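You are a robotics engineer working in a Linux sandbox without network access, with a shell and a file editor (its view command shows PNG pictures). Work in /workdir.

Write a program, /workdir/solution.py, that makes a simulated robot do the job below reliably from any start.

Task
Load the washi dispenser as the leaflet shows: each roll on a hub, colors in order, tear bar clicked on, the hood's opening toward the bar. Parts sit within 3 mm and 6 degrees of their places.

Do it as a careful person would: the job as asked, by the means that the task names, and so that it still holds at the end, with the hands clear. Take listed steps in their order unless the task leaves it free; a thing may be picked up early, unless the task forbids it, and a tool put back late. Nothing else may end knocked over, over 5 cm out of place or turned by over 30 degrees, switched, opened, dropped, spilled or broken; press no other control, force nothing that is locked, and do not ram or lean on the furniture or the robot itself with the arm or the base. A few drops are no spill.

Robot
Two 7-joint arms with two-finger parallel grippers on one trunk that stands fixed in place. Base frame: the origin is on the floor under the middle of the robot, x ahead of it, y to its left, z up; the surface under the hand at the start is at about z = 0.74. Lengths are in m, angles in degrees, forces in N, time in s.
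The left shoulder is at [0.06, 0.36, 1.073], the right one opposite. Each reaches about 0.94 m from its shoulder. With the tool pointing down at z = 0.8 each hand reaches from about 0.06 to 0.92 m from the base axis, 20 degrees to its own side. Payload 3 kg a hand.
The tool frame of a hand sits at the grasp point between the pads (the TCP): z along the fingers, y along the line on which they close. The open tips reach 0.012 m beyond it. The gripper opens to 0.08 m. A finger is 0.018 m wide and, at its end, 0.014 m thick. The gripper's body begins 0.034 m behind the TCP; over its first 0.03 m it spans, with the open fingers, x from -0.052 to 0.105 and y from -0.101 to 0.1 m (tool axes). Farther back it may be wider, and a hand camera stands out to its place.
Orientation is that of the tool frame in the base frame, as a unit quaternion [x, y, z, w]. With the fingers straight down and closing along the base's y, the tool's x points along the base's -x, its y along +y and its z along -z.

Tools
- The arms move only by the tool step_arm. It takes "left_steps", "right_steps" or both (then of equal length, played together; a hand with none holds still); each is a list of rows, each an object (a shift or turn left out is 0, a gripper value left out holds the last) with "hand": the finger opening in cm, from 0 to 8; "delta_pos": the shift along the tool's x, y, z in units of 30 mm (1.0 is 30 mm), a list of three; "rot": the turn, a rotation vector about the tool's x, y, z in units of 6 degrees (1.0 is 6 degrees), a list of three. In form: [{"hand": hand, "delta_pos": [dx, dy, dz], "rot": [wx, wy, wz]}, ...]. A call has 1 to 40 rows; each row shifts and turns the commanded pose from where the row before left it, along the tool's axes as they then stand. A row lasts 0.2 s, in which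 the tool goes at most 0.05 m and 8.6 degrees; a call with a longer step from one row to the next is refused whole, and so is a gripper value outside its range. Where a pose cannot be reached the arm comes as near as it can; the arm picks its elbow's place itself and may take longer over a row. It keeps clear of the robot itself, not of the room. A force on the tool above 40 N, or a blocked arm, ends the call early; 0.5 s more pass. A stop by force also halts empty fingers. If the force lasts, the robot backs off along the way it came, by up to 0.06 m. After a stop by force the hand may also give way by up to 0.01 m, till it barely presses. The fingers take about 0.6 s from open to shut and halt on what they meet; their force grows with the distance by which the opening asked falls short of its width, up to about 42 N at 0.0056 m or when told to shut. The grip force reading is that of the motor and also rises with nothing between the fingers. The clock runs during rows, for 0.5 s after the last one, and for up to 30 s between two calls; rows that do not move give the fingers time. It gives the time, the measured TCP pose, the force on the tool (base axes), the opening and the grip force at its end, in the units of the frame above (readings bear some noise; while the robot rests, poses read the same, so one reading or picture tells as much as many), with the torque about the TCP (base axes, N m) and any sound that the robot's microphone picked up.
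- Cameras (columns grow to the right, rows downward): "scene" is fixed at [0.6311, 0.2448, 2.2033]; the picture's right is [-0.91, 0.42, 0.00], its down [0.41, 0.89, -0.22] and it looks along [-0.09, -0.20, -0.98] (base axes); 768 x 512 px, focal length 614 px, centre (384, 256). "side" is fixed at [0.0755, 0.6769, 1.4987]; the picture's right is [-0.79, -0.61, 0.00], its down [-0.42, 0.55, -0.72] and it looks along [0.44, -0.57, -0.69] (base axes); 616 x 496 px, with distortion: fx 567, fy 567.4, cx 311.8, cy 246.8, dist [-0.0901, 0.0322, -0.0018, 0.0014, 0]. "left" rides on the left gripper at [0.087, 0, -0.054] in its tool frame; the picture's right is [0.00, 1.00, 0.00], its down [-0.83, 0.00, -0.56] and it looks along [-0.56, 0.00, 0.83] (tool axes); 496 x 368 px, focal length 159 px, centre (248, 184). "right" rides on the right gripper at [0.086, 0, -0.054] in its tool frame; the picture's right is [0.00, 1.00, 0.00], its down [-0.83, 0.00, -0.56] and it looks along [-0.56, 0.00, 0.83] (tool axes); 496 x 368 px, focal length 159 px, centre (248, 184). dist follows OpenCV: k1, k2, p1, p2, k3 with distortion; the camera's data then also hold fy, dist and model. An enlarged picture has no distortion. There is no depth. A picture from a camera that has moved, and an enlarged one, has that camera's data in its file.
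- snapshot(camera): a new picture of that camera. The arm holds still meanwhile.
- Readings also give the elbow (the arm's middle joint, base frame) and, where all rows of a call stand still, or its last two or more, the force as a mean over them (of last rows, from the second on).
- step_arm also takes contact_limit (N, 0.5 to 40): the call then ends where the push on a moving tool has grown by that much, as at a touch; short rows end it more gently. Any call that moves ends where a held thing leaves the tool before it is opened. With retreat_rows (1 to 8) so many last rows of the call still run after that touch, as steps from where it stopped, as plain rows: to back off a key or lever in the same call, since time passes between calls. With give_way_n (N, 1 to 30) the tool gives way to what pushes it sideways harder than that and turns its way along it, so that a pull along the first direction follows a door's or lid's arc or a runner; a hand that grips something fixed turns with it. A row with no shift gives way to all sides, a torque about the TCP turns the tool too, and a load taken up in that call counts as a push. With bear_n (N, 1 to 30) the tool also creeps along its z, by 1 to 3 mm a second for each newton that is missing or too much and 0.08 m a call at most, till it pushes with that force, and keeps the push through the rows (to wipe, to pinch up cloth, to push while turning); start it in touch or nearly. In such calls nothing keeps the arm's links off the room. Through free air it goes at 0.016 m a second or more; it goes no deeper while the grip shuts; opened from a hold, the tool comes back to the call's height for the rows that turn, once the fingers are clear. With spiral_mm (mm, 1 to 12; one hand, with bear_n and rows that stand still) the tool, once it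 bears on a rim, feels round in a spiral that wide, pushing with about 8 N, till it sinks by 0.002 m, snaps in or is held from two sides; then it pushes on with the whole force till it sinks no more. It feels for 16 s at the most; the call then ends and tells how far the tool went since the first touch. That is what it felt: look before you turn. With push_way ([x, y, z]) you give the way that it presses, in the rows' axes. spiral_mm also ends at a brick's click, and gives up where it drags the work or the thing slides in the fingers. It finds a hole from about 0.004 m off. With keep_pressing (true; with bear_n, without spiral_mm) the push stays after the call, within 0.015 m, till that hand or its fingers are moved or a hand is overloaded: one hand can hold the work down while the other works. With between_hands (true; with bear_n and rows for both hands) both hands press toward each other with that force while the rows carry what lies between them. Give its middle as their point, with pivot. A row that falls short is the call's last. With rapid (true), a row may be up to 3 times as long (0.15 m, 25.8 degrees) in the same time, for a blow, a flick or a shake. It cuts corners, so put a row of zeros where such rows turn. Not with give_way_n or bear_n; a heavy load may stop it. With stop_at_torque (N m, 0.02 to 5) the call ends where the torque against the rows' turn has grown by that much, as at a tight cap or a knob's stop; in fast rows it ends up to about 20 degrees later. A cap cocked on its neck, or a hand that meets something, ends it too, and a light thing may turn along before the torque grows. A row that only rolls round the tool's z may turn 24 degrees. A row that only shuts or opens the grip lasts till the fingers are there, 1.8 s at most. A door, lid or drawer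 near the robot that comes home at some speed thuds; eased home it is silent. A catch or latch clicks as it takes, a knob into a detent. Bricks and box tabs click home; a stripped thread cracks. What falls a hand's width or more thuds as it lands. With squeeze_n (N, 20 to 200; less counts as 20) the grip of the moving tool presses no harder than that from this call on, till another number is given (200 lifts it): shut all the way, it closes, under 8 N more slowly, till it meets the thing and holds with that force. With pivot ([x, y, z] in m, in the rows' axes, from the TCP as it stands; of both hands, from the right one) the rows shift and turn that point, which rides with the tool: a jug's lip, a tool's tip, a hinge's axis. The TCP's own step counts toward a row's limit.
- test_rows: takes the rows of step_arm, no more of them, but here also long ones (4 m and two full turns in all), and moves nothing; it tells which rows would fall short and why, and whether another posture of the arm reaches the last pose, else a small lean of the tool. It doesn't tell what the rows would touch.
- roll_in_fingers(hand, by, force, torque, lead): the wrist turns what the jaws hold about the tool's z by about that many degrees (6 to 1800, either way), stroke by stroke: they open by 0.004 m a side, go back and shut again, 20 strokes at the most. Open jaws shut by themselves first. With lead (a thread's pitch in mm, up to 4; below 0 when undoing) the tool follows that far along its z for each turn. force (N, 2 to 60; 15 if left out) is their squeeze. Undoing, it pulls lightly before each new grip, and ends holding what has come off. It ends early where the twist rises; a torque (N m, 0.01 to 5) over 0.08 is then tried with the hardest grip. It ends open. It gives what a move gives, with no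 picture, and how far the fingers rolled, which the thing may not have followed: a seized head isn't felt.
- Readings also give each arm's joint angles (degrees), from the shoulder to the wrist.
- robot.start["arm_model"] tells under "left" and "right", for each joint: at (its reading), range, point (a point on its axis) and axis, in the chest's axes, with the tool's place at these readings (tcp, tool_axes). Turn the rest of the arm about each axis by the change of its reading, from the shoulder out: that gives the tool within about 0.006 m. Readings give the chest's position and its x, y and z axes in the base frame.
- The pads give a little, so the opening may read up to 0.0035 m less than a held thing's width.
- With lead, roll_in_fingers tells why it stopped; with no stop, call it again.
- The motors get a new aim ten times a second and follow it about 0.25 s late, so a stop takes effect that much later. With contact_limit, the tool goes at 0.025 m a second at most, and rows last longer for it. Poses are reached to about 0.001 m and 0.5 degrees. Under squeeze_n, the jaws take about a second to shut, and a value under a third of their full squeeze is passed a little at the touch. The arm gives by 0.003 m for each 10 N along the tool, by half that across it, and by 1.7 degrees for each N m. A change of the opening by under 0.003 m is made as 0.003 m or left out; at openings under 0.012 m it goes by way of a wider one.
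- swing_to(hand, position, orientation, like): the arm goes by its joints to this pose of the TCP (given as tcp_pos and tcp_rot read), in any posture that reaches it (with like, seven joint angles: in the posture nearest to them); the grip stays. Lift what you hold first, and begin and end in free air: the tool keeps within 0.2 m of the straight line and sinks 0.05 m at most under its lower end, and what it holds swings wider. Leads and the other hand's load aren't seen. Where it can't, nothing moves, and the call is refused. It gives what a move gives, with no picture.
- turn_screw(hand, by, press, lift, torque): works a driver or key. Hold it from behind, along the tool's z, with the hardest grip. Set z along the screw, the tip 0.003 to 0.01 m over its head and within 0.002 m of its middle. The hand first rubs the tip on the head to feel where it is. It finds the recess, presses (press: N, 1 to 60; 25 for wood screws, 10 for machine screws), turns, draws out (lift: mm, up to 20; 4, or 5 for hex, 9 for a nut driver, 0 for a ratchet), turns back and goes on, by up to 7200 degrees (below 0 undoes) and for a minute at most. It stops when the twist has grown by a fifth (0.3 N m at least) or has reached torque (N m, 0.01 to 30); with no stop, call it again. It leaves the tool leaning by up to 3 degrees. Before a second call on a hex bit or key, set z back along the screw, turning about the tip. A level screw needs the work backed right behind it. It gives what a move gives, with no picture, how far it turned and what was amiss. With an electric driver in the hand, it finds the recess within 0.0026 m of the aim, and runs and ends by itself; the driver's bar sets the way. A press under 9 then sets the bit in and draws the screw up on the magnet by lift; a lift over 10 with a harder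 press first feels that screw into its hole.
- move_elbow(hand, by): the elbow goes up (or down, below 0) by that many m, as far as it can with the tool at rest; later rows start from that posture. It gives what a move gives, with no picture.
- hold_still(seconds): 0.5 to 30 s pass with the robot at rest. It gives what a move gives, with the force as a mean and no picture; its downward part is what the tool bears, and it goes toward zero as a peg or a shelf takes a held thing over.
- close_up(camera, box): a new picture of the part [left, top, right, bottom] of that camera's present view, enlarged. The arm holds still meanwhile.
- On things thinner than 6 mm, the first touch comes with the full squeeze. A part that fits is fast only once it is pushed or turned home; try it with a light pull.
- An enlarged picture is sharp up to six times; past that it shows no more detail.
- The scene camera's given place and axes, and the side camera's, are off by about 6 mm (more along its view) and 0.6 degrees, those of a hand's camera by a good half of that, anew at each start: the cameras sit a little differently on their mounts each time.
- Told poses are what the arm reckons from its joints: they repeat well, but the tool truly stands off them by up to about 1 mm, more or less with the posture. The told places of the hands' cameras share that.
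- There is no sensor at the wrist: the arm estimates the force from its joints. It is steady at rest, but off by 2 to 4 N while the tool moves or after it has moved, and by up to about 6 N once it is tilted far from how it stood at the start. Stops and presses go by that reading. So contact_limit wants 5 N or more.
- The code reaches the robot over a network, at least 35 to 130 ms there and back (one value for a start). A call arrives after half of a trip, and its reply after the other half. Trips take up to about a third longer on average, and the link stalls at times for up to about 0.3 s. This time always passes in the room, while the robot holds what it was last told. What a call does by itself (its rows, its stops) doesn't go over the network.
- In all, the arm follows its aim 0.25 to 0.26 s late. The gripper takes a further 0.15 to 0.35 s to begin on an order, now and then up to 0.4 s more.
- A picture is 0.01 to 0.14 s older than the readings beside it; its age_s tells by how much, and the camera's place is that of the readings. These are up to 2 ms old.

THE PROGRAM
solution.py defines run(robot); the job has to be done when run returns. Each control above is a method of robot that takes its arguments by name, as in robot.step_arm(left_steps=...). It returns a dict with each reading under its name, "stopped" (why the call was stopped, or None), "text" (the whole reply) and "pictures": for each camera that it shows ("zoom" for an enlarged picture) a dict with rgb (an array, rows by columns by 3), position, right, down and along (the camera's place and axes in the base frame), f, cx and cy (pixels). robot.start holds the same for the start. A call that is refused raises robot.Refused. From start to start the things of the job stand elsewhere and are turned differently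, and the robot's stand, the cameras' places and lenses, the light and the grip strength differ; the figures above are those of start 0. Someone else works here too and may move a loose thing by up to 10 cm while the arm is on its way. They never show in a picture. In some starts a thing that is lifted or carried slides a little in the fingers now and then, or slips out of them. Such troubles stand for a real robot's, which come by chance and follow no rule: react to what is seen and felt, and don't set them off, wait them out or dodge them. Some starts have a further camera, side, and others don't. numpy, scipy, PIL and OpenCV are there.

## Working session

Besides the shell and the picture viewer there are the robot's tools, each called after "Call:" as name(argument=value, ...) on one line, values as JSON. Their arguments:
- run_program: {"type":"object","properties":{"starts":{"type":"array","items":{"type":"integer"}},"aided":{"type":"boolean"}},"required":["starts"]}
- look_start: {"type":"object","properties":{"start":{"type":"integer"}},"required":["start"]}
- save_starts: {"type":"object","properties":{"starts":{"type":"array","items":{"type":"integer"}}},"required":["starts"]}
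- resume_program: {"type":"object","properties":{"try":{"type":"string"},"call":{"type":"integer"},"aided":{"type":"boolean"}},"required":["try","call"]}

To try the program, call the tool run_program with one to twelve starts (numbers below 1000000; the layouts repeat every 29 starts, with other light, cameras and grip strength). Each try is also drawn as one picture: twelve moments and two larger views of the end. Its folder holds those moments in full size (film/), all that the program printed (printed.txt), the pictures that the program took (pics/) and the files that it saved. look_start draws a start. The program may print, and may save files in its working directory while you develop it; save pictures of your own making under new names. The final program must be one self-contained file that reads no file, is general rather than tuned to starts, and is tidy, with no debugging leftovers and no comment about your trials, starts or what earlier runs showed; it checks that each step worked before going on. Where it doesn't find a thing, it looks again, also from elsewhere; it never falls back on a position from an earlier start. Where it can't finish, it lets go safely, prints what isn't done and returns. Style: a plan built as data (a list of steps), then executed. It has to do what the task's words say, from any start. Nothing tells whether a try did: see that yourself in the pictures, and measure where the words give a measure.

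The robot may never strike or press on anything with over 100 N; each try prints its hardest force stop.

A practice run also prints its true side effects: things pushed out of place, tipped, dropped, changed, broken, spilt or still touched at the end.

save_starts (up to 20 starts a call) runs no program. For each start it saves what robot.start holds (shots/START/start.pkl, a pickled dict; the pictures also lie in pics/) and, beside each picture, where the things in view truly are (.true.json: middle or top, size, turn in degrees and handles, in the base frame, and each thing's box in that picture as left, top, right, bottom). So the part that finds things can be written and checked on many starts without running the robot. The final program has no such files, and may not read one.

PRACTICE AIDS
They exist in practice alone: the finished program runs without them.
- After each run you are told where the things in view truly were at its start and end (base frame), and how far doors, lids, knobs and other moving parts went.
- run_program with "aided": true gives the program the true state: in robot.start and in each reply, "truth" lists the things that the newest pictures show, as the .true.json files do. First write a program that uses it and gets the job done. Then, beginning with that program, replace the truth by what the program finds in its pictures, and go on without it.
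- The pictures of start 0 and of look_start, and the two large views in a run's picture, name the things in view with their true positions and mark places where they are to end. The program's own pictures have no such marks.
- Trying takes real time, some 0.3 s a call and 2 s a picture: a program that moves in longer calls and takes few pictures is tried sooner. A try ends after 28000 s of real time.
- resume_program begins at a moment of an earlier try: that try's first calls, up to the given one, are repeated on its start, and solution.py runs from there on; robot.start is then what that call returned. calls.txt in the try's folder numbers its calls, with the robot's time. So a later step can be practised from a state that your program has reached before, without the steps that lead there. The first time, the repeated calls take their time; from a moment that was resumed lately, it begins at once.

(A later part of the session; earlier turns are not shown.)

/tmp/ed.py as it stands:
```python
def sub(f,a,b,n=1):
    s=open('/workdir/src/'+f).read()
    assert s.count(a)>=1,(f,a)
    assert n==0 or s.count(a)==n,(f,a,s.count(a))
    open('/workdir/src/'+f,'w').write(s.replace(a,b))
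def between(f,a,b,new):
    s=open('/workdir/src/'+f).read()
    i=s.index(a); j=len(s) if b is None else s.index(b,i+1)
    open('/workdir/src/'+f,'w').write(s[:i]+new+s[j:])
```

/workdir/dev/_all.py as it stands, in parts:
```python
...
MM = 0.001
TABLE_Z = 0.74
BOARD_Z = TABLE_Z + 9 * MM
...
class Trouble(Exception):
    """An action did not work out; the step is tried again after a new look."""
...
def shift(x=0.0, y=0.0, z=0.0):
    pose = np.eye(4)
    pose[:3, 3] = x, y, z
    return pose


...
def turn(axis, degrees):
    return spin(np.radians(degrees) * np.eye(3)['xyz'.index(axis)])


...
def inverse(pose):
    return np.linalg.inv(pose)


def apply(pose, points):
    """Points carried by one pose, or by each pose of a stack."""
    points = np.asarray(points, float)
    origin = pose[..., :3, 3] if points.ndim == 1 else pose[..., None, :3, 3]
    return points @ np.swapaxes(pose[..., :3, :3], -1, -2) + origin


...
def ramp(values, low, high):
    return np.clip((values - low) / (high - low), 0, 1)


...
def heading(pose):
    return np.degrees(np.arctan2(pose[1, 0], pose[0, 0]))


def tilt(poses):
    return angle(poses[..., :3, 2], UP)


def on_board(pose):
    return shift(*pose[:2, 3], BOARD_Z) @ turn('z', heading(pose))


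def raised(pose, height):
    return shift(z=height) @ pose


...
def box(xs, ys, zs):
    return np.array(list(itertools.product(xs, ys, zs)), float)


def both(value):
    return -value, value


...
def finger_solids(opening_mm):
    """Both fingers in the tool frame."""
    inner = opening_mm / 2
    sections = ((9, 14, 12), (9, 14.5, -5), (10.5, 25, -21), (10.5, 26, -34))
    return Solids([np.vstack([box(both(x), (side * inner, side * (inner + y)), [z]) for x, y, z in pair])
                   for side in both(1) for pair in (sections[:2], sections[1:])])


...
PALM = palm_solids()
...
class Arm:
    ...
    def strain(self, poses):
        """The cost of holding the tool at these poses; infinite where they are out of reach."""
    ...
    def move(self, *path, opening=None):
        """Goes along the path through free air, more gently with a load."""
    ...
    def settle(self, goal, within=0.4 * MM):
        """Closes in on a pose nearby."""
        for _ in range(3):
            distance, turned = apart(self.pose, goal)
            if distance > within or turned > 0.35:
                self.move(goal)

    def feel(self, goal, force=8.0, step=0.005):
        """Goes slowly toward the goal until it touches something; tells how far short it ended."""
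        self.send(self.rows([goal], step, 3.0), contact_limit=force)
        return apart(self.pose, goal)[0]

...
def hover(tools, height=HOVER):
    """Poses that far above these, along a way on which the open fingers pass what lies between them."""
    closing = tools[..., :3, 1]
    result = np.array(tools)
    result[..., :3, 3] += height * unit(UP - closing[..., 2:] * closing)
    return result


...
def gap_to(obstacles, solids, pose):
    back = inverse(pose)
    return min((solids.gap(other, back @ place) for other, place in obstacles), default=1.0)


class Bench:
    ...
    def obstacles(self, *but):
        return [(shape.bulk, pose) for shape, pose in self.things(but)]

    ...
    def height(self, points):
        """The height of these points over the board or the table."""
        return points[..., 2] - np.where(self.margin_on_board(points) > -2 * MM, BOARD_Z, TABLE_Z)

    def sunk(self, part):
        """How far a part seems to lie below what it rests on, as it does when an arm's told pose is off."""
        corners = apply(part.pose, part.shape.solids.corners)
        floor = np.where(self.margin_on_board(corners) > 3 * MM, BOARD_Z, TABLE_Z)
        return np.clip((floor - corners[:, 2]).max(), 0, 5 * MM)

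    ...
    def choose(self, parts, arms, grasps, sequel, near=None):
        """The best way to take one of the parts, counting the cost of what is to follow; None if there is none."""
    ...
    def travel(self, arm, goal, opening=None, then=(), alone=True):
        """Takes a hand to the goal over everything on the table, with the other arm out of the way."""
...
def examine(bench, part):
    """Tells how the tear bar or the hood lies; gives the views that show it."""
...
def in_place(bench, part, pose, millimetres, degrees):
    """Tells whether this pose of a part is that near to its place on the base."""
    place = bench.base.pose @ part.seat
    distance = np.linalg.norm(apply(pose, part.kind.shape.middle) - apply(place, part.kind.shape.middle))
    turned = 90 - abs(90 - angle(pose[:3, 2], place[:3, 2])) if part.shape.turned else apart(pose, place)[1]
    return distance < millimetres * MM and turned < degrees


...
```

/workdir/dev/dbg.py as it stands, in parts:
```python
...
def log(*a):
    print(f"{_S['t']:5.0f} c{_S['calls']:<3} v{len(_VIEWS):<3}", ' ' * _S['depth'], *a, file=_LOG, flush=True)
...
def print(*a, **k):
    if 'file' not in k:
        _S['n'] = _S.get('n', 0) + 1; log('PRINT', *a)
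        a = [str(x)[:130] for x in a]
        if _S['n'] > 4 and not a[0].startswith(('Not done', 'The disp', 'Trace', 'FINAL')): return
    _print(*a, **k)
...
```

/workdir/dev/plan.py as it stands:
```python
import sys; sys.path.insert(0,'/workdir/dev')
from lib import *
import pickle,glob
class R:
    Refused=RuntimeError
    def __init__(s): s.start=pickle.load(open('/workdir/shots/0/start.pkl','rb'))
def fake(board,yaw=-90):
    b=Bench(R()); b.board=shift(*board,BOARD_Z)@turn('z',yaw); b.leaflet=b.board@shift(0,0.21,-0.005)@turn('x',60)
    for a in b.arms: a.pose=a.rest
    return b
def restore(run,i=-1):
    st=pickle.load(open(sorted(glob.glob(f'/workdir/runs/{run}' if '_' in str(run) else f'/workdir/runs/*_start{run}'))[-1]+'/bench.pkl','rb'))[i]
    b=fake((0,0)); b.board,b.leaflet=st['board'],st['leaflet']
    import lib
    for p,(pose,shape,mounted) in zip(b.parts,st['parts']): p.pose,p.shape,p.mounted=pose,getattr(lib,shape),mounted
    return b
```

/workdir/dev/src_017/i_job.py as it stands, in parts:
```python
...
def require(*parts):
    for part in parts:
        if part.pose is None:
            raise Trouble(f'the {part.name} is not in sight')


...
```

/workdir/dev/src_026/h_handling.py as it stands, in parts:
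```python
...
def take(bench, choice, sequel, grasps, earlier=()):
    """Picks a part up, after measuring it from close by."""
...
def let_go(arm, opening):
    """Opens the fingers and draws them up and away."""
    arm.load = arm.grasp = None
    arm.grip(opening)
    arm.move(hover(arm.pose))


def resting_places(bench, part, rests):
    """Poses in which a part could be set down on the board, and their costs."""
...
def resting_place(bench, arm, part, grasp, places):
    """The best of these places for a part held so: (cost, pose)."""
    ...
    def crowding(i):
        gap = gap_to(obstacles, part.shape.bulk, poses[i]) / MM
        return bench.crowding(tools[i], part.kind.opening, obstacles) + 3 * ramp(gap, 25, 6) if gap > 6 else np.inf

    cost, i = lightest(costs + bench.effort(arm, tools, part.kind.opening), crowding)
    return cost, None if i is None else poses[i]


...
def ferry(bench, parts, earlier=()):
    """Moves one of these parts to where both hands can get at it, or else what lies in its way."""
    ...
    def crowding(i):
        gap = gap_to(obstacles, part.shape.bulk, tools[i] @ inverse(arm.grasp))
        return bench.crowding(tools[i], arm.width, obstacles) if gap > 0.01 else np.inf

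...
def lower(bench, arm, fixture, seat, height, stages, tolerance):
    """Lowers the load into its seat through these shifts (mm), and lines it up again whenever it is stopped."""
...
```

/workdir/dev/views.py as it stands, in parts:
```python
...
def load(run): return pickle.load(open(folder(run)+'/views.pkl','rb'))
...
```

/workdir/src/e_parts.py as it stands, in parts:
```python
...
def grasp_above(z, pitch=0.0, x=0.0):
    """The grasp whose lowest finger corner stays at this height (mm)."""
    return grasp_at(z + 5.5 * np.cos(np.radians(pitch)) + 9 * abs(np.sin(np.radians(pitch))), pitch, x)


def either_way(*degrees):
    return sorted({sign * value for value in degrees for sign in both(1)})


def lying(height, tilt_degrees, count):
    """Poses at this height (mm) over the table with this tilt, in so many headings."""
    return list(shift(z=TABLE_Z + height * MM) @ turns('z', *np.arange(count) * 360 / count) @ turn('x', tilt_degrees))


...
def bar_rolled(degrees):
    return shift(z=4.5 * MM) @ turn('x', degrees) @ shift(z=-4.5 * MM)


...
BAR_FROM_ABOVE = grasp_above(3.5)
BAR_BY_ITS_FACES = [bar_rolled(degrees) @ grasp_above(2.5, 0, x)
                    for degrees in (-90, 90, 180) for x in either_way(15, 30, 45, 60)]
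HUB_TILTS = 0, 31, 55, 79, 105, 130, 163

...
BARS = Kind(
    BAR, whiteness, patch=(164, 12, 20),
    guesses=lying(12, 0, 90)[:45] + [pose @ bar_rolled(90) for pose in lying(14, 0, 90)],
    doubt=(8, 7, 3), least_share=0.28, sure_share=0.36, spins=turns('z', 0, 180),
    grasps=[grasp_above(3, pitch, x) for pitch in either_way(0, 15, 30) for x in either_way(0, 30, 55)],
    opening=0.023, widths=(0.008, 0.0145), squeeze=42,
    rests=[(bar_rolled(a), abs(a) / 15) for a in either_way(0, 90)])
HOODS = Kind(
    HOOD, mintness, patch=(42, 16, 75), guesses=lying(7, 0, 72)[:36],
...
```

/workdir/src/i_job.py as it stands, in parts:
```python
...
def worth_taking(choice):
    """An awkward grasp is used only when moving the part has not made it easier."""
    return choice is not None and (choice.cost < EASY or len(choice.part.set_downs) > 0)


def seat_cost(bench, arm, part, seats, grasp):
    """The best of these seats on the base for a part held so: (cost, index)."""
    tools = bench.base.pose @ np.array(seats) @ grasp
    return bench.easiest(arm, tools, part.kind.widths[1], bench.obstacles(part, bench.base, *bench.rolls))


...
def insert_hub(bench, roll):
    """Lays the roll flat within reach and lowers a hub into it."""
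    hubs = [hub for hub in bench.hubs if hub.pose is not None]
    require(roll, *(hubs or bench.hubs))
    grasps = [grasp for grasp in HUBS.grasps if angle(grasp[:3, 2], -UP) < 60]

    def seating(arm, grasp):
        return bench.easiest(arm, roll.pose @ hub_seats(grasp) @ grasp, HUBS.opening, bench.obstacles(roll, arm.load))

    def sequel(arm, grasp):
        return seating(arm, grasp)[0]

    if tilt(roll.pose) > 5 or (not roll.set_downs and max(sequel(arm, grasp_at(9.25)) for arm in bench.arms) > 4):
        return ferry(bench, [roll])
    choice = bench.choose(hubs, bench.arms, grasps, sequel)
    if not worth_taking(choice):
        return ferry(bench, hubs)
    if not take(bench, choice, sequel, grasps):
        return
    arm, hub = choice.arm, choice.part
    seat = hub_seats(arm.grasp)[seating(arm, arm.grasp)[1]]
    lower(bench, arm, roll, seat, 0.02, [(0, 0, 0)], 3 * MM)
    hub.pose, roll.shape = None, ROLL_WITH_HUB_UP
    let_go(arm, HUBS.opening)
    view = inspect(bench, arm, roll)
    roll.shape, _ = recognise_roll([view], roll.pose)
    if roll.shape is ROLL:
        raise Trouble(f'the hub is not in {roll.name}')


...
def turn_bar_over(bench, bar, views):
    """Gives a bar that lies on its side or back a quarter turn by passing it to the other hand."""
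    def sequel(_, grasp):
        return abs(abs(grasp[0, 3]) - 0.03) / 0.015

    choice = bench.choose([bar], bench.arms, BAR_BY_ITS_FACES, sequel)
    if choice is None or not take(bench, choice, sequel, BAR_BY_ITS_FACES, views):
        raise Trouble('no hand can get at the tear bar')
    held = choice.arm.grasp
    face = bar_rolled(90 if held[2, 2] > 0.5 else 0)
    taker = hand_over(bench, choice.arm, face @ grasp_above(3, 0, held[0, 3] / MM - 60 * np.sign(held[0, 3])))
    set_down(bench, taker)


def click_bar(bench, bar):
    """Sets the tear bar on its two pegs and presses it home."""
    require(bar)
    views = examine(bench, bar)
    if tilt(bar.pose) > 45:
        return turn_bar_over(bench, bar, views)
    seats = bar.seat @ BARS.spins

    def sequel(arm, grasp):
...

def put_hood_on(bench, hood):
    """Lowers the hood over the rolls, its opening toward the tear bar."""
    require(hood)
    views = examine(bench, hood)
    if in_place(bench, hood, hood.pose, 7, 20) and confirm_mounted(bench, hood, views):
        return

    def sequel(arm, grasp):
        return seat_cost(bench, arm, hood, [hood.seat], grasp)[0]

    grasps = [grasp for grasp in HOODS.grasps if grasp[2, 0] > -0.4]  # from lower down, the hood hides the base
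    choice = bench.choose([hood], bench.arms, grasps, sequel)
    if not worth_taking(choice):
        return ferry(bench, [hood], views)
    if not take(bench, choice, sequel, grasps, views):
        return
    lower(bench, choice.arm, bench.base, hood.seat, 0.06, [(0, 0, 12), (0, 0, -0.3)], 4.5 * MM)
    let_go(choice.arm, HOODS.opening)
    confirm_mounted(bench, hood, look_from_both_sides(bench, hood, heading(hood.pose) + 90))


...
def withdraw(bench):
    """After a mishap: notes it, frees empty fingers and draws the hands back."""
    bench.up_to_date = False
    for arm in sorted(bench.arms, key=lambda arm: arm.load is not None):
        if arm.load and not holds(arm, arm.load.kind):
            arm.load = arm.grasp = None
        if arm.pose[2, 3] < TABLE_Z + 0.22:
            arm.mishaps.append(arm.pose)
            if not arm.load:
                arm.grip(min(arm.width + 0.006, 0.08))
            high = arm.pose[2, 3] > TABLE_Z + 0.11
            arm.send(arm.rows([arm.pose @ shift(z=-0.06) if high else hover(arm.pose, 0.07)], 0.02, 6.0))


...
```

```bash
cd /workdir; cat src/c_vision.py
```

```text
# ---------------------------------------------------------------- fitting shapes to pictures

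DIRECTIONS, PIXEL_NOISE = 8, 2.5
# Per point: pixels off its edge, their growth with its shift, how well it agrees; then the share that agrees.
Match = collections.namedtuple('Match', 'misfit slope agrees share')
Fit = collections.namedtuple('Fit', 'pose share evidence')


def gradients(image, blur):
    smooth = cv2.GaussianBlur(np.float32(image), (0, 0), blur)
    return [cv2.Sobel(smooth, cv2.CV_32F, 1 - axis, axis, scale=1 / 8) for axis in (0, 1)]


def noise_floor(gx, gy):
    """The gradient at which an edge begins to stand out of the grain."""
    return max(2.5 * np.median(np.sqrt(np.sum(gx * gx + gy * gy, axis=-1))), 1.5)


def sample(image, pixels):
    x, y = np.float32(pixels[..., 0] - 0.5), np.float32(pixels[..., 1] - 0.5)
    return cv2.remap(image, x, y, cv2.INTER_LINEAR, borderMode=cv2.BORDER_REPLICATE)


class View:
    """A picture with the pose of its camera and the (solids, pose) pairs that may stand in its way."""

    def __init__(self, picture, correction, hands=()):
        self.rgb = np.float32(picture['rgb'][..., :3])
        self.size = np.array(self.rgb.shape[1::-1], float)
        self.focal, self.centre = picture['f'], np.array([picture['cx'], picture['cy']])
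        told = shift(*picture['position'])
        axes = np.transpose([picture['right'], picture['down'], picture['along']])
        told[:3, :3] = Rotation.from_matrix(axes).as_matrix()
        self.pose = told @ correction
        self.eye = self.pose[:3, 3]
        self.hands = self.blockers = list(hands)
        self.gx, self.gy = gradients(self.rgb, 0.8)
        self.floor = noise_floor(self.gx, self.gy)

    def behind(self, blockers):
        """The same view with these things, besides the hands, standing in its way."""
        view = copy.copy(self)
        view.blockers = self.hands + blockers
        return view

    def within(self, axes):
        """The same view, told in other axes."""
        view, back = copy.copy(self), inverse(axes)
        view.pose, view.eye = back @ self.pose, apply(back, self.eye)
        view.blockers = [(solids, back @ pose) for solids, pose in self.blockers]
        return view

    def project(self, points):
        local = apply(inverse(self.pose), points)
        return self.centre + self.focal * local[..., :2] / np.maximum(local[..., 2:], 1e-3)

    def sees(self, points):
        pixels = self.project(points)
        seen = np.all((pixels > 3) & (pixels < self.size - 3), axis=-1)
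        for solids, pose in self.blockers:
            back = inverse(pose)
            seen &= ~solids.hide(apply(back, points), apply(back, self.eye))
        return seen

    def colours(self, points):
        return sample(self.rgb, self.project(points)[None])[0]

    def edges_near(self, points, tangents, reach):
        """For points of a model: the nearest like edge in the picture, its normal and its strength."""
        pixels = self.project(points)
        along = unit(self.project(points + 1e-4 * tangents) - pixels)
        normals = along @ [[0, 1], [-1, 0]]
        spread = np.clip(reach * self.focal / np.linalg.norm(points - self.eye, axis=1), 1.5, 16)[:, None]
        widest = int(1.5 * spread.max()) + 1
        steps = np.arange(-widest, widest + 1)
        probes = pixels[:, None] + steps[:, None] * normals[:, None]
        gx, gy = sample(self.gx, probes), sample(self.gy, probes)
        across, aslant = (np.linalg.norm(gx * way[:, :1, None] + gy * way[:, 1:, None], axis=-1)
                          for way in (np.float32(normals), np.float32(along)))
        before, here, after = across[:, :-2], across[:, 1:-1], across[:, 2:]
        strength = here ** 2 / (here ** 2 + 6 * aslant[:, 1:-1] ** 2 + self.floor ** 2)
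        strength *= (here >= before) & (here > after)
        offsets = steps[1:-1] + np.clip(0.5 * (before - after) / np.minimum(before - 2 * here + after, -1e-6), -1, 1)
        best = np.argmax(strength * here ** 0.25 * np.exp(-0.5 * (offsets / spread) ** 2), axis=1)
        rows = np.arange(len(points))
        return pixels + offsets[rows, best, None] * normals, normals, strength[rows, best]

    def match(self, points, tangents, reach):
        """How the points of a model lie to the edges in the picture."""
        if len(points) == 0:
            return Match(np.zeros(0), np.zeros((0, 3)), np.zeros(0), 0.0)
        found, normals, strength = self.edges_near(points, tangents, reach)
        misfit = np.sum((self.project(points) - found) * normals, axis=1)
        local = apply(inverse(self.pose), points)
        depth = np.maximum(local[:, 2:], 1e-3)
        slope = np.column_stack([normals, -np.sum(normals * local[:, :2] / depth, axis=1)]) * self.focal / depth
        allowed = np.maximum(0.5 * reach * np.linalg.norm(slope, axis=1), 0.7)
        agrees = strength / (1 + (misfit / allowed) ** 2) ** 2
        # Taken over both directions of the picture, so that a single straight edge counts for little.
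        agreeing, possible = (normals.T * agrees) @ normals, normals.T @ normals + np.eye(2)
        share = np.sqrt(abs(np.linalg.det(agreeing)) / np.linalg.det(possible))
        return Match(misfit, slope @ self.pose[:3, :3].T, agrees, share)


class Chart:
    """A square of a picture as if seen from straight above, true for things at its centre's height."""

    def __init__(self, view, centre, half, cell):
        self.view, self.centre, self.cell = view, np.array(centre, float), cell
        self.count = int(half / cell)
        size = 2 * self.count + 1
        fine = (np.stack(np.meshgrid(*[np.arange(2 * size)] * 2), axis=-1) - 0.5) / 2
        self.rgb = cv2.resize(sample(view.rgb, view.project(self.places(fine))), (size, size),
                              interpolation=cv2.INTER_AREA)
        self.points = self.places(np.stack(np.meshgrid(*[np.arange(size)] * 2), axis=-1))
        pixels = view.project(self.points)
        self.shown = np.all((pixels > 2) & (pixels < view.size - 2), axis=-1)

    def places(self, cells):
        flat = (cells - self.count) * self.cell
        return self.centre + np.concatenate([flat, 0 * flat[..., :1]], axis=-1)

    def cells(self, points):
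        eye = self.view.eye
        stretch = (self.centre[2] - eye[2]) / np.minimum(points[..., 2:] - eye[2], -1e-3)
        return (eye + (points - eye) * stretch - self.centre)[..., :2] / self.cell + self.count

    def edge_maps(self):
        """For each direction, how near and how clear an edge of that direction is."""
        gx, gy = gradients(self.rgb, 0.6)
        floor = noise_floor(gx[self.shown], gy[self.shown]) if self.shown.any() else 1
        maps = []
        for a in np.arange(DIRECTIONS) * np.pi / DIRECTIONS:
            along, across = (np.sum((gx * np.cos(b) + gy * np.sin(b)) ** 2, axis=-1) for b in (a, a + np.pi / 2))
            strength = np.float32(across / (across + 6 * along + 4 * floor ** 2) * self.shown)
            maps.append(cv2.GaussianBlur(strength, (0, 0), 0.8))
        return np.array(maps)

    def votes(self, windows, shape, pose):
        """How well the shape's edges match the chart's, for each shift of the pose over its level."""
        index = shape.outline(apply(inverse(pose), self.view.eye))
        total, span = len(index), windows.shape[-1] // 2
        index = index[np.linspace(0, total - 1, min(total, 200)).astype(int)]
        points = apply(pose, shape.points[index])
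        cells = self.cells(points)
        way = self.cells(points + 1e-4 * shape.tangents[index] @ pose[:3, :3].T) - cells
        direction = np.round(np.arctan2(way[:, 1], way[:, 0]) / np.pi * DIRECTIONS).astype(int) % DIRECTIONS
        x, y = np.clip(np.round(cells).astype(int) - span, 0, windows.shape[1] - 1).T
        return windows[direction, y, x].sum(axis=0) * np.sqrt(total) / max(len(index), 1)


def slide(shape, views, guesses, reach, count):
    """Slides each guessed pose over its level, by up to the reach; gives the best matches."""
    cell = max(np.clip(shape.radius / 90, 0.6 * MM, 4 * MM), reach / 70)
    middles = apply(np.array(guesses), shape.middle)
    centre, span = middles.mean(axis=0), int(reach / cell)
    half = reach + 1.4 * shape.radius + np.abs(middles - centre).max() + 5 * cell
    charts = [Chart(view, centre, half, cell) for view in views]
    windows = [sliding_window_view(chart.edge_maps(), (2 * span + 1,) * 2, axis=(1, 2)) for chart in charts]
    matches = []
    for pose in guesses:
        votes = sum(chart.votes(window, shape, pose) for chart, window in zip(charts, windows))
        row, column = np.unravel_index(np.argmax(votes), votes.shape)
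        matches.append((votes[row, column], shift((column - span) * cell, (row - span) * cell) @ pose))
    return [pose for _, pose in sorted(matches, key=lambda match: -match[0])[:count]]


def stiffness(millimetres, degrees, axes=np.eye(4)):
    """The weight of a belief about a pose, from how far it may be off along and about the given axes."""
    spread = np.concatenate([np.broadcast_to(millimetres, 3) * MM, np.radians(np.broadcast_to(degrees, 3))])
    turned = np.kron(np.eye(2), axes[:3, :3])
    return turned @ np.diag(spread ** -2.0) @ turned.T


FLAT, LOOSE = stiffness((50, 50, 0.3), (0.1, 0.1, 20)), stiffness((30, 30, 5), 8)


def refine(shape, views, pose, belief, reach=2 * MM):
    """Draws a pose onto the edges in the views."""
    start = pose
    for width in np.concatenate([np.geomspace(reach, 0.8 * MM, 7), [0.8 * MM] * 3]):
        normal, pull, found, count = belief.copy(), belief @ change_between(pose, start), 0, 0
        for view in views:
            index = shape.outline(apply(inverse(pose), view.eye))
            index = index[view.sees(apply(pose, shape.points[index]))]
            points = apply(pose, shape.points[index])
            match = view.match(points, shape.tangents[index] @ pose[:3, :3].T, width)
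            jacobian = np.hstack([match.slope, np.cross(points - pose[:3, 3], match.slope)])
            weighted = jacobian.T * match.agrees / PIXEL_NOISE ** 2
            normal += weighted @ jacobian
            pull -= weighted @ match.misfit
            found, count = found + match.share * len(points), count + len(points)
        pose = moved(pose, 1.3 * np.linalg.solve(normal, pull))
    return Fit(pose, found / max(count, 60), found - 0.13 * count)


def strongest(fits):
    return max(fits, key=lambda fit: fit.evidence)


def likelier(expected, other):
    """The fit near the expected pose, unless another is clearly better."""
    return other if other.share > 1.3 * expected.share else expected


def best_fit(shape, views, guesses, reach, belief=LOOSE, tries=4):
    """The best pose of a shape within reach of the guessed ones."""
    return strongest(refine(shape, views, pose, belief, max(2 * MM, shape.radius / 35))
                     for pose in slide(shape, views, guesses, reach, tries))


def search(shape, views, pose, millimetres, degrees, axes=None):
    """The best pose within so much of a rough one (degrees about its own or other axes): widely, then closely.

    The shape is slid across the views' line of sight, whichever way that runs.
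    """
    facing = swing(UP, sum(unit(view.eye - apply(pose, shape.middle)) for view in views))
    views, axes = [view.within(facing) for view in views], facing.T @ (pose if axes is None else axes)
    draws = np.random.default_rng(0).uniform(-1, 1, (120, 4))
    belief, fits, around = stiffness(millimetres, np.multiply(degrees, 0.6), axes), [], facing.T @ pose
    for scale in (1.0, 0.4):
        middle = shift(*apply(around, shape.middle))
        vectors = scale * np.radians(degrees) * draws[:, 1:] @ axes[:3, :3].T
        guesses = [raised(middle @ spin(vector) @ inverse(middle) @ around, scale * millimetres * MM * height)
                   for height, vector in zip(draws[:, 0], vectors)]
        fits.append(best_fit(shape, views, [around] + guesses, (3 + scale * millimetres) * MM, belief))
        around = fits[0].pose
    fit = strongest(fits)
    found = facing @ fit.pose
    if shape.turned:
        found[:3, :3] = (swing(pose[:3, 2], found[:3, 2]) @ pose)[:3, :3]
    return fit._replace(pose=found)


def calibrate(sightings):
    """How a camera sits on its mount, from (camera pose, seen pose) pairs of one thing lying on the board."""
    flat = on_board(sightings[0][1])
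    normal, pull, weight = np.zeros((12, 12)), np.zeros(12), stiffness(0.3, 0.15)
    normal[:6, :6], normal[6:, 6:] = FLAT, stiffness((2.5, 2.5, 4), 0.3)
    for camera, seen in sightings:
        jacobian = np.hstack([np.eye(6), -np.kron(np.eye(2), camera[:3, :3])])
        jacobian[:3, 9:] = -np.cross(camera[:3, :3].T, seen[:3, 3] - camera[:3, 3]).T
        normal += jacobian.T @ weight @ jacobian
        pull += jacobian.T @ weight @ change_between(flat, seen)
    change = np.linalg.solve(normal, pull)
    return moved(np.eye(4), change[6:]), moved(flat, change[:6])


# ---------------------------------------------------------------- colours

def table_colour(chart):
    """The colour of the table, which is the bright part of the chart."""
    colours = chart.rgb[chart.shown]
    light = colours.sum(axis=1)
    return np.median(colours[light >= np.percentile(light, 60)], axis=0)


def mintness(rgb):
    red, green, blue = np.moveaxis(rgb, -1, 0)
    return ramp((green - red) / (green + 0.2), 0.05, 0.2) * ramp(green / (blue + 0.05), 0.7, 0.85)


def vividness(rgb):
    return cv2.dilate(ramp(np.ptp(rgb, axis=-1), 0.38, 0.6), np.ones((5, 5)))


def whiteness(rgb):
    return ramp(rgb.min(axis=-1), 0.4, 0.8) * (0.4 + 0.6 * ramp(rgb[..., 2] - 0.5 * rgb[..., 0], 0.5, 0.7))


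def oddness(rgb):
    """How much a spot that isn't wood differs from what lies around it, both ways."""
    gaps = [np.linalg.norm(rgb - median_filter(rgb, size), axis=-1) for size in ((55, 1, 1), (1, 55, 1))]
    return ramp(np.minimum(*gaps), 0.04, 0.25) * ramp(rgb[..., 2] / (rgb[..., 0] + 0.01), 0.75, 0.9)


def hue(colours):
    """The hue, in degrees, of the more vivid half of these colours."""
    vivid = np.ptp(colours, axis=1)
    red, green, blue = np.median(colours[vivid >= np.median(vivid)], axis=0)
    return np.degrees(np.arctan2(np.sqrt(3) * (green - blue), 2 * red - green - blue))


def spots(chart, likeness, allowed, length, width, count):
    """Where a patch of this size stands out most in a likeness map: (strength, place) each."""
    headings = np.arange(0, 180, 5 if length > 2 * width else 180)
    reach = int((length + width + 24) * MM / chart.cell / 2)
    x, y = np.meshgrid(*[np.arange(-reach, reach + 1) * chart.cell / MM] * 2)
    responses = []
    for a in np.radians(headings):
        beyond = np.maximum(np.abs(x * np.cos(a) + y * np.sin(a)) - length / 2,
                            np.abs(y * np.cos(a) - x * np.sin(a)) - width / 2)
        inner, outer = beyond < 0, (beyond > 3) & (beyond < 11)
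        responses.append(cv2.filter2D(np.float32(likeness), -1, inner / inner.sum() - 0.7 * outer / outer.sum()))
    strength, found = np.max(responses, axis=0) * allowed, []
    for _ in range(count):
        cell = np.unravel_index(np.argmax(strength), strength.shape)
        found.append((strength[cell], chart.points[cell]))
        strength = strength * (np.linalg.norm(chart.points - chart.points[cell], axis=-1) > 0.028)
    return found


def holes_show(views, pose):
    """How clearly the tear bar's dark holes show on the face that this pose has on top."""
    z = 9 if pose[2, 2] > 0 else 0
    contrasts = []
    for view, x in itertools.product(views, both(PEG_X)):
        def brightness(radius, dx, dy):
            return np.median(view.colours(apply(pose, ring(radius, z, x + dx, dy, sides=8) * MM)))

        if view.sees(apply(pose, ring(5, z, x, sides=4) * MM)).all():
            contrasts.append(max(1 - brightness(1, dx, dy) / max(brightness(4.4, dx, dy), 1)
                                 for dx, dy in itertools.product(range(-3, 4), range(-1, 2))))
    return np.median(contrasts) if contrasts else 0


def openness(view, pose, side):
    """How much more clearly the hood's long wall on this side ends at the top of the opening than at its foot."""
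    def step_at(z):
        points = apply(pose, box(range(-66, 67, 3), [side * HOOD_Y], z + np.arange(-4, 5)) * MM)
        light = np.log(view.colours(points).mean(axis=1) + 8).reshape(-1, 9)
        return np.abs(np.median(light[:, 2:] - light[:, :-2], axis=0)).max()

    return step_at(OPENING_Z) - step_at(0)
```

```bash
cd /workdir; cp -r src dev/src_027; cat > /tmp/e.py <<'EOF'
import sys; sys.path.insert(0,'/workdir/dev')
from ed import *
sub('e_parts.py', """BAR_BY_ITS_FACES = [bar_rolled(degrees) @ grasp_above(2.5, 0, x)
                    for degrees in (-90, 90, 180) for x in either_way(15, 30, 45, 60)]
""", """BAR_FACES = [bar_rolled(degrees) for degrees in (0, -90, 90, 180)]
BAR_BY_ITS_FACES = [face @ grasp_above(2.5, 0, x) for face in BAR_FACES[1:] for x in either_way(15, 30, 45, 60)]
BAR_HOLDS = [*box(either_way(0, 15, 30), either_way(0, 30, 55), [0]), *box(either_way(30, 48), both(74), [0])]
""")
sub('e_parts.py', """    grasps=[grasp_above(3, pitch, x) for pitch in either_way(0, 15, 30) for x in either_way(0, 30, 55)],
    opening=0.023, widths=(0.008, 0.0145), squeeze=42,
    rests=[(bar_rolled(a), abs(a) / 15) for a in either_way(0, 90)])
""", """    grasps=[face @ grasp_above(3, pitch, x) for face in BAR_FACES for pitch, x, _ in BAR_HOLDS],
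    opening=0.023, widths=(0.008, 0.0145), squeeze=42,
    rests=[(face, tilt(face) / 45) for face in BAR_FACES],
    after_a_fall=[pose @ turn('y', slope) for height, slope in ((24, 0), (36, 0), (72, 0), (24, 9), (38, 18))
                  for pose in lying(height, 0, 90)])
""")
sub('h_handling.py', """        gap = gap_to(obstacles, part.shape.bulk, poses[i]) / MM
        return bench.crowding(tools[i], part.kind.opening, obstacles) + 3 * ramp(gap, 25, 6) if gap > 6 else np.inf
""", """        gap = gap_to(obstacles, part.shape.bulk, poses[i]) / MM
        cost = bench.crowding(tools[i], part.kind.opening, obstacles) + 3 * ramp(gap, 25, 6) if gap > 6 else np.inf
        if part.kind is BARS:  # it will have to be taken by its middle
            cost += min(bench.crowding(on_board(poses[i]) @ BAR_FROM_ABOVE, BARS.opening, obstacles), 15)
        return cost
""")
sub('i_job.py', """    if choice is None or not take(bench, choice, sequel, BAR_BY_ITS_FACES, views):
        raise Trouble('no hand can get at the tear bar')
    held""", """    if not worth_taking(choice):
        return ferry(bench, [bar], views)
    if not take(bench, choice, sequel, BAR_BY_ITS_FACES, views):
        return
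    held""")
between('i_job.py', 'def click_bar(bench, bar):', 'def put_hood_on', '''def press_home(arm, bar, start):
    """Presses down from this pose until the tear bar is heard to snap onto its pegs."""
    for force in 32, 38:
        arm.feel(raised(start, -0.015), force, step=0.001)
        arm.move(start)
        if any(word in sound for sound in arm.sounds for word in ('snap', 'click')):
            bar.mounted = True
            return
    raise Trouble('the tear bar does not click')


def press_fallen_bar(bench, bar):
    """Presses a bar that has fallen onto its pegs home with the tips of the shut fingers."""
    tools = bench.base.pose @ bar.seat @ BARS.spins @ grasp_above(18)
    arm, tool = min(itertools.product(bench.arms, tools), key=lambda way: way[0].strain(way[1]))
    bench.travel(arm, hover(tool), 0.0, then=[tool])
    arm.settle(tool)
    press_home(arm, bar, tool)
    arm.move(hover(tool))


def click_bar(bench, bar):
    """Sets the tear bar on its two pegs and presses it home."""
    require(bar)
    views = examine(bench, bar)
    for arm in bench.arms:
        arm.sounds.clear()
    if tilt(bar.pose) > 45:
        return turn_bar_over(bench, bar, views)
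    if any(in_place(bench, bar, pose, 4.5, 6) for pose in bar.pose @ BARS.spins):
        return press_fallen_bar(bench, bar)
    seats = bar.seat @ BARS.spins

    def sequel(arm, grasp):
        return seat_cost(bench, arm, bar, seats, grasp)[0]

    choice = bench.choose([bar], bench.arms, [BAR_FROM_ABOVE], sequel)
    if not worth_taking(choice):
        return ferry(bench, [bar], views)
    if not take(bench, choice, sequel, [BAR_FROM_ABOVE], views):
        return
    arm = choice.arm
    seat = seats[seat_cost(bench, arm, bar, seats, arm.grasp)[1]]
    press_home(arm, bar, lower(bench, arm, bench.base, seat, 0.012, [(0, 0, 0)], 5 * MM))
    let_go(arm, 0.0155)


''')
sub('i_job.py', """            arm.load = arm.grasp = None
        if arm.pose[2, 3] < TABLE_Z + 0.22:""", """            arm.load.pose[2, 3] = BOARD_Z + 0.015  # it is first looked for right below
            arm.load = arm.grasp = None
        if arm.pose[2, 3] < TABLE_Z + 0.22:""")
sub('e_parts.py', "BAR_HOLDS = [*box(either_way(0, 15, 30), either_way(0, 30, 55), [0]), *box(either_way(30, 48), both(74), [0])]\n",
 "BAR_HOLDS = [*itertools.product(either_way(0, 15, 30), either_way(0, 30, 55)),\n             *itertools.product(either_way(30, 48), both(74))]\n")
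sub('e_parts.py', "for pitch, x, _ in BAR_HOLDS]", "for pitch, x in BAR_HOLDS]")
EOF
python /tmp/e.py; cat dev/ed.py; dev/build.sh; cat dev/lib.py | head -20
cat > /tmp/t.py <<'EOF'
import sys; sys.path.insert(0,'/workdir/dev')
from plan import *
import time
for s in 86,87,88,89:
    b=restore(f'027_start{s}',-1) if s in (86,87) else None
    st=pickle.load(open(f'/workdir/runs/027_start{s}/bench.pkl','rb'))
    # first state after the drop
    import re
    t=[float(l.split()[0]) for l in open(f'/workdir/runs/027_start{s}/log.txt') if 'DROPPED' in l][0]
    i=[k for k,x in enumerate(st) if x['t']>t][0]
    b=restore(f'027_start{s}',i); bar=b.bar
    print(s,'bar in base',(inverse(b.base.pose)@bar.pose)[:3,3].round(3),round(tilt(bar.pose)),round(heading(inverse(b.base.pose)@bar.pose)))
    places=resting_places(b,bar,BARS.rests)
    sequel=lambda arm,g: resting_place(b,arm,bar,g,places)[0]
    t0=time.time()
    for grasps in BARS.grasps, [g@shift(z=-3.5*MM) for g in BARS.grasps]:
        c=b.choose([bar],b.arms,grasps,sequel)
        if c is None: print(' none'); continue
        cost,p=resting_place(b,c.arm,bar,c.grasp,places)
        print(' ',round(c.cost,1),c.arm.side,(c.grasp[:3,3]*1000).round(),(inverse(b.base.pose)@p)[:3,3].round(3),round(heading(inverse(b.base.pose)@p)),b.crowding(on_board(p)@BAR_FROM_ABOVE,0.023,b.obstacles(bar)),round(time.time()-t0,1))
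EOF
python /tmp/t.py
```

```text
def sub(f,a,b,n=1):
    s=open('/workdir/src/'+f).read()
    assert s.count(a)>=1,(f,a)
    assert n==0 or s.count(a)==n,(f,a,s.count(a))
    open('/workdir/src/'+f,'w').write(s.replace(a,b))
def between(f,a,b,new):
    s=open('/workdir/src/'+f).read()
    i=s.index(a); j=len(s) if b is None else s.index(b,i+1)
    open('/workdir/src/'+f,'w').write(s[:i]+new+s[j:])
2063 solution.py
import sys,time; sys.path.insert(0,'/workdir/dev')
import glob
_src=''.join(open(f).read() for f in sorted(glob.glob('/workdir/src/[a-z]_*.py')))
open('/workdir/dev/_all.py','w').write(_src)
from _all import *
import data
np.set_printoptions(precision=4,suppress=True,linewidth=200)
def mkview(l,corr=np.eye(4)):
    return View(data.pic(l),corr,[(finger_solids(int(round(l['opening']*1000))),l['tool']),(PALM,l['tool'])])
def overlay(view,items,scale=1.0):
    im=cv2.resize(np.uint8(view.rgb),None,fx=scale,fy=scale,interpolation=cv2.INTER_CUBIC)
    for shape,pose in items:
        idx=shape.outline(apply(inverse(pose),view.eye)); idx=idx[view.sees(apply(pose,shape.points[idx]))]
        for u in view.project(apply(pose,shape.points[idx])):
            cv2.circle(im,(int((u[0]*scale-.5)*16),int((u[1]*scale-.5)*16)),12,(255,0,255),-1,cv2.LINE_AA,4)
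    return im
STARTS=(2,3,4,7,9,12,15,17,19,21,22,23,24,27)
86 bar in base [-0.02  -0.058 -0.   ] 1 -180
 none
 none
87 bar in base [ 0.021 -0.072 -0.001] 0 1
 none
 none
88 bar in base [-0.029  0.109 -0.   ] 0 -5
  4.9 right [77.  0. 18.] [-0.097  0.119  0.   ] 155 0.0 7.1
  4.9 right [79.  0. 21.] [-0.097  0.119  0.   ] 155 0.0 18.4
89 bar in base [-0.002 -0.064 -0.   ] 0 1
 none
 none
```

```bash
cd /workdir; cat > /tmp/t.py <<'EOF'
import sys; sys.path.insert(0,'/workdir/dev')
from plan import *
import time
for s in 86,87,89:
    st=pickle.load(open(f'/workdir/runs/027_start{s}/bench.pkl','rb'))
    t=[float(l.split()[0]) for l in open(f'/workdir/runs/027_start{s}/log.txt') if 'DROPPED' in l][0]
    i=[k for k,x in enumerate(st) if x['t']>t][0]
    b=restore(f'027_start{s}',i); bar=b.bar
    print(s,'bar in base',(inverse(b.base.pose)@bar.pose)[:3,3].round(3),round(tilt(bar.pose)),round(heading(inverse(b.base.pose)@bar.pose)))
    ob=b.obstacles(bar)
    for x in (-78,-74,74,78):
      for z in 3,1.3:
        row=[]
        for pitch in (-60,-55,-48,-40,40,48,55,60):
            tool=raised(bar.pose,b.sunk(bar))@grasp_above(z,pitch,x)
            row.append(f"{pitch}: f{gap_to(ob,finger_solids(23),tool)*1000:.0f} p{gap_to(ob,PALM,tool)*1000:.0f} h{b.height(apply(tool,PALM.corners)).min()*1000:.0f}")
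        print(x,z,' | '.join(row))
EOF
python /tmp/t.py
```

```text
86 bar in base [-0.02  -0.058 -0.   ] 1 -180
-78 3 -60: f-9 p-2 h-43 | -55: f-9 p-3 h-34 | -48: f-9 p-4 h-21 | -40: f-10 p-5 h-7 | 40: f-6 p-17 h19 | 48: f-5 p-23 h9 | 55: f-6 p-23 h0 | 60: f-7 p-23 h-6
-78 1.3 -60: f-9 p-3 h-44 | -55: f-9 p-4 h-35 | -48: f-8 p-5 h-23 | -40: f-10 p-6 h-9 | 40: f-5 p-17 h17 | 48: f-5 p-23 h7 | 55: f-7 p-23 h-1 | 60: f-7 p-23 h-8
-74 3 -60: f-9 p-5 h-43 | -55: f-8 p-6 h-34 | -48: f-10 p-7 h-22 | -40: f-10 p-8 h-7 | 40: f-6 p-19 h19 | 48: f-5 p-23 h9 | 55: f-5 p-22 h0 | 60: f-7 p-23 h-6
-74 1.3 -60: f-10 p-6 h-44 | -55: f-9 p-7 h-35 | -48: f-10 p-8 h-23 | -40: f-10 p-9 h-9 | 40: f-5 p-20 h17 | 48: f-5 p-22 h7 | 55: f-6 p-23 h-1 | 60: f-9 p-23 h-8
74 3 -60: f-10 p-23 h-43 | -55: f-10 p-23 h-34 | -48: f-10 p-23 h-22 | -40: f-7 p-21 h-7 | 40: f-5 p16 h19 | 48: f-5 p23 h9 | 55: f-5 p27 h0 | 60: f-5 p30 h-6
74 1.3 -60: f-10 p-23 h-45 | -55: f-9 p-23 h-36 | -48: f-10 p-23 h-23 | -40: f-8 p-21 h-9 | 40: f-6 p16 h17 | 48: f-6 p22 h7 | 55: f-6 p26 h-1 | 60: f-6 p29 h-8
78 3 -60: f-9 p-23 h-43 | -55: f-10 p-23 h-34 | -48: f-8 p-20 h-22 | -40: f-5 p-22 h-7 | 40: f-3 p20 h19 | 48: f-2 p26 h9 | 55: f-2 p31 h0 | 60: f-3 p33 h-6
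78 1.3 -60: f-10 p-23 h-45 | -55: f-9 p-23 h-36 | -48: f-9 p-21 h-23 | -40: f-6 p-23 h-9 | 40: f-4 p20 h17 | 48: f-4 p25 h7 | 55: f-3 p30 h-1 | 60: f-3 p32 h-8
87 bar in base [ 0.021 -0.072 -0.001] 0 1
-78 3 -60: f-5 p-2 h-43 | -55: f-5 p-3 h-34 | -48: f-3 p-4 h-22 | -40: f-2 p-5 h-8 | 40: f-2 p-18 h19 | 48: f-3 p-22 h9 | 55: f-5 p-23 h1 | 60: f-5 p-22 h-6
-78 1.3 -60: f-5 p-3 h-45 | -55: f-5 p-4 h-36 | -48: f-4 p-5 h-24 | -40: f-3 p-6 h-9 | 40: f-3 p-18 h18 | 48: f-5 p-22 h8 | 55: f-5 p-23 h-1 | 60: f-7 p-23 h-7
-74 3 -60: f-6 p-5 h-43 | -55: f-4 p-6 h-34 | -48: f-3 p-7 h-22 | -40: f-2 p-8 h-8 | 40: f-2 p-19 h19 | 48: f-3 p-23 h9 | 55: f-5 p-23 h1 | 60: f-6 p-23 h-6
-74 1.3 -60: f-6 p-6 h-45 | -55: f-5 p-7 h-36 | -48: f-4 p-8 h-24 | -40: f-3 p-9 h-9 | 40: f-3 p-20 h18 | 48: f-3 p-22 h8 | 55: f-6 p-23 h-1 | 60: f-7 p-23 h-7
74 3 -60: f-7 p-23 h-43 | -55: f-5 p-23 h-34 | -48: f-5 p-23 h-21 | -40: f-4 p-20 h-7 | 40: f0 p15 h20 | 48: f0 p22 h10 | 55: f0 p27 h1 | 60: f0 p30 h-5
74 1.3 -60: f-8 p-23 h-44 | -55: f-6 p-23 h-35 | -48: f-5 p-22 h-23 | -40: f-5 p-20 h-9 | 40: f-0 p15 h18 | 48: f-0 p22 h8 | 55: f-0 p26 h-1 | 60: f-0 p29 h-7
78 3 -60: f-6 p-23 h-43 | -55: f-6 p-23 h-34 | -48: f-5 p-21 h-21 | -40: f-4 p-23 h-7 | 40: f0 p19 h29 | 48: f0 p26 h19 | 55: f0 p30 h10 | 60: f0 p33 h4
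78 1.3 -60: f-7 p-23 h-44 | -55: f-6 p-23 h-35 | -48: f-5 p-22 h-23 | -40: f-4 p-23 h-9 | 40: f0 p19 h27 | 48: f0 p25 h17 | 55: f0 p29 h8 | 60: f0 p31 h2
89 bar in base [-0.002 -0.064 -0.   ] 0 1
-78 3 -60: f-5 p14 h-42 | -55: f-5 p14 h-33 | -48: f-5 p9 h-21 | -40: f-5 p10 h-7 | 40: f-6 p-22 h19 | 48: f-6 p-23 h9 | 55: f-9 p-23 h0 | 60: f-9 p-23 h-6
-78 1.3 -60: f-5 p13 h-44 | -55: f-5 p14 h-35 | -48: f-5 p9 h-23 | -40: f-5 p8 h-8 | 40: f-6 p-22 h17 | 48: f-8 p-23 h7 | 55: f-9 p-23 h-1 | 60: f-9 p-23 h-7
-74 3 -60: f-5 p14 h-42 | -55: f-4 p10 h-33 | -48: f-4 p9 h-21 | -40: f-4 p7 h-7 | 40: f-6 p-23 h19 | 48: f-7 p-23 h9 | 55: f-7 p-23 h0 | 60: f-10 p-23 h-6
-74 1.3 -60: f-5 p14 h-44 | -55: f-5 p10 h-35 | -48: f-5 p8 h-23 | -40: f-5 p6 h-8 | 40: f-7 p-22 h17 | 48: f-7 p-22 h7 | 55: f-9 p-23 h-1 | 60: f-9 p-23 h-7
74 3 -60: f-9 p-23 h-43 | -55: f-9 p-23 h-34 | -48: f-7 p-22 h-21 | -40: f-6 p-23 h-7 | 40: f-5 p-1 h19 | 48: f-5 p2 h9 | 55: f-5 p5 h0 | 60: f-5 p8 h-6
74 1.3 -60: f-9 p-23 h-44 | -55: f-9 p-23 h-35 | -48: f-9 p-22 h-23 | -40: f-7 p-22 h-9 | 40: f-6 p-2 h17 | 48: f-6 p2 h7 | 55: f-6 p5 h-1 | 60: f-6 p8 h-8
78 3 -60: f-9 p-23 h-43 | -55: f-8 p-23 h-34 | -48: f-7 p-23 h-21 | -40: f-7 p-22 h-7 | 40: f-6 p1 h19 | 48: f-5 p4 h9 | 55: f-5 p7 h0 | 60: f-5 p10 h-6
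78 1.3 -60: f-9 p-23 h-44 | -55: f-9 p-23 h-35 | -48: f-8 p-21 h-23 | -40: f-8 p-22 h-9 | 40: f-5 p-0 h17 | 48: f-5 p4 h7 | 55: f-5 p8 h-1 | 60: f-5 p10 h-8
```

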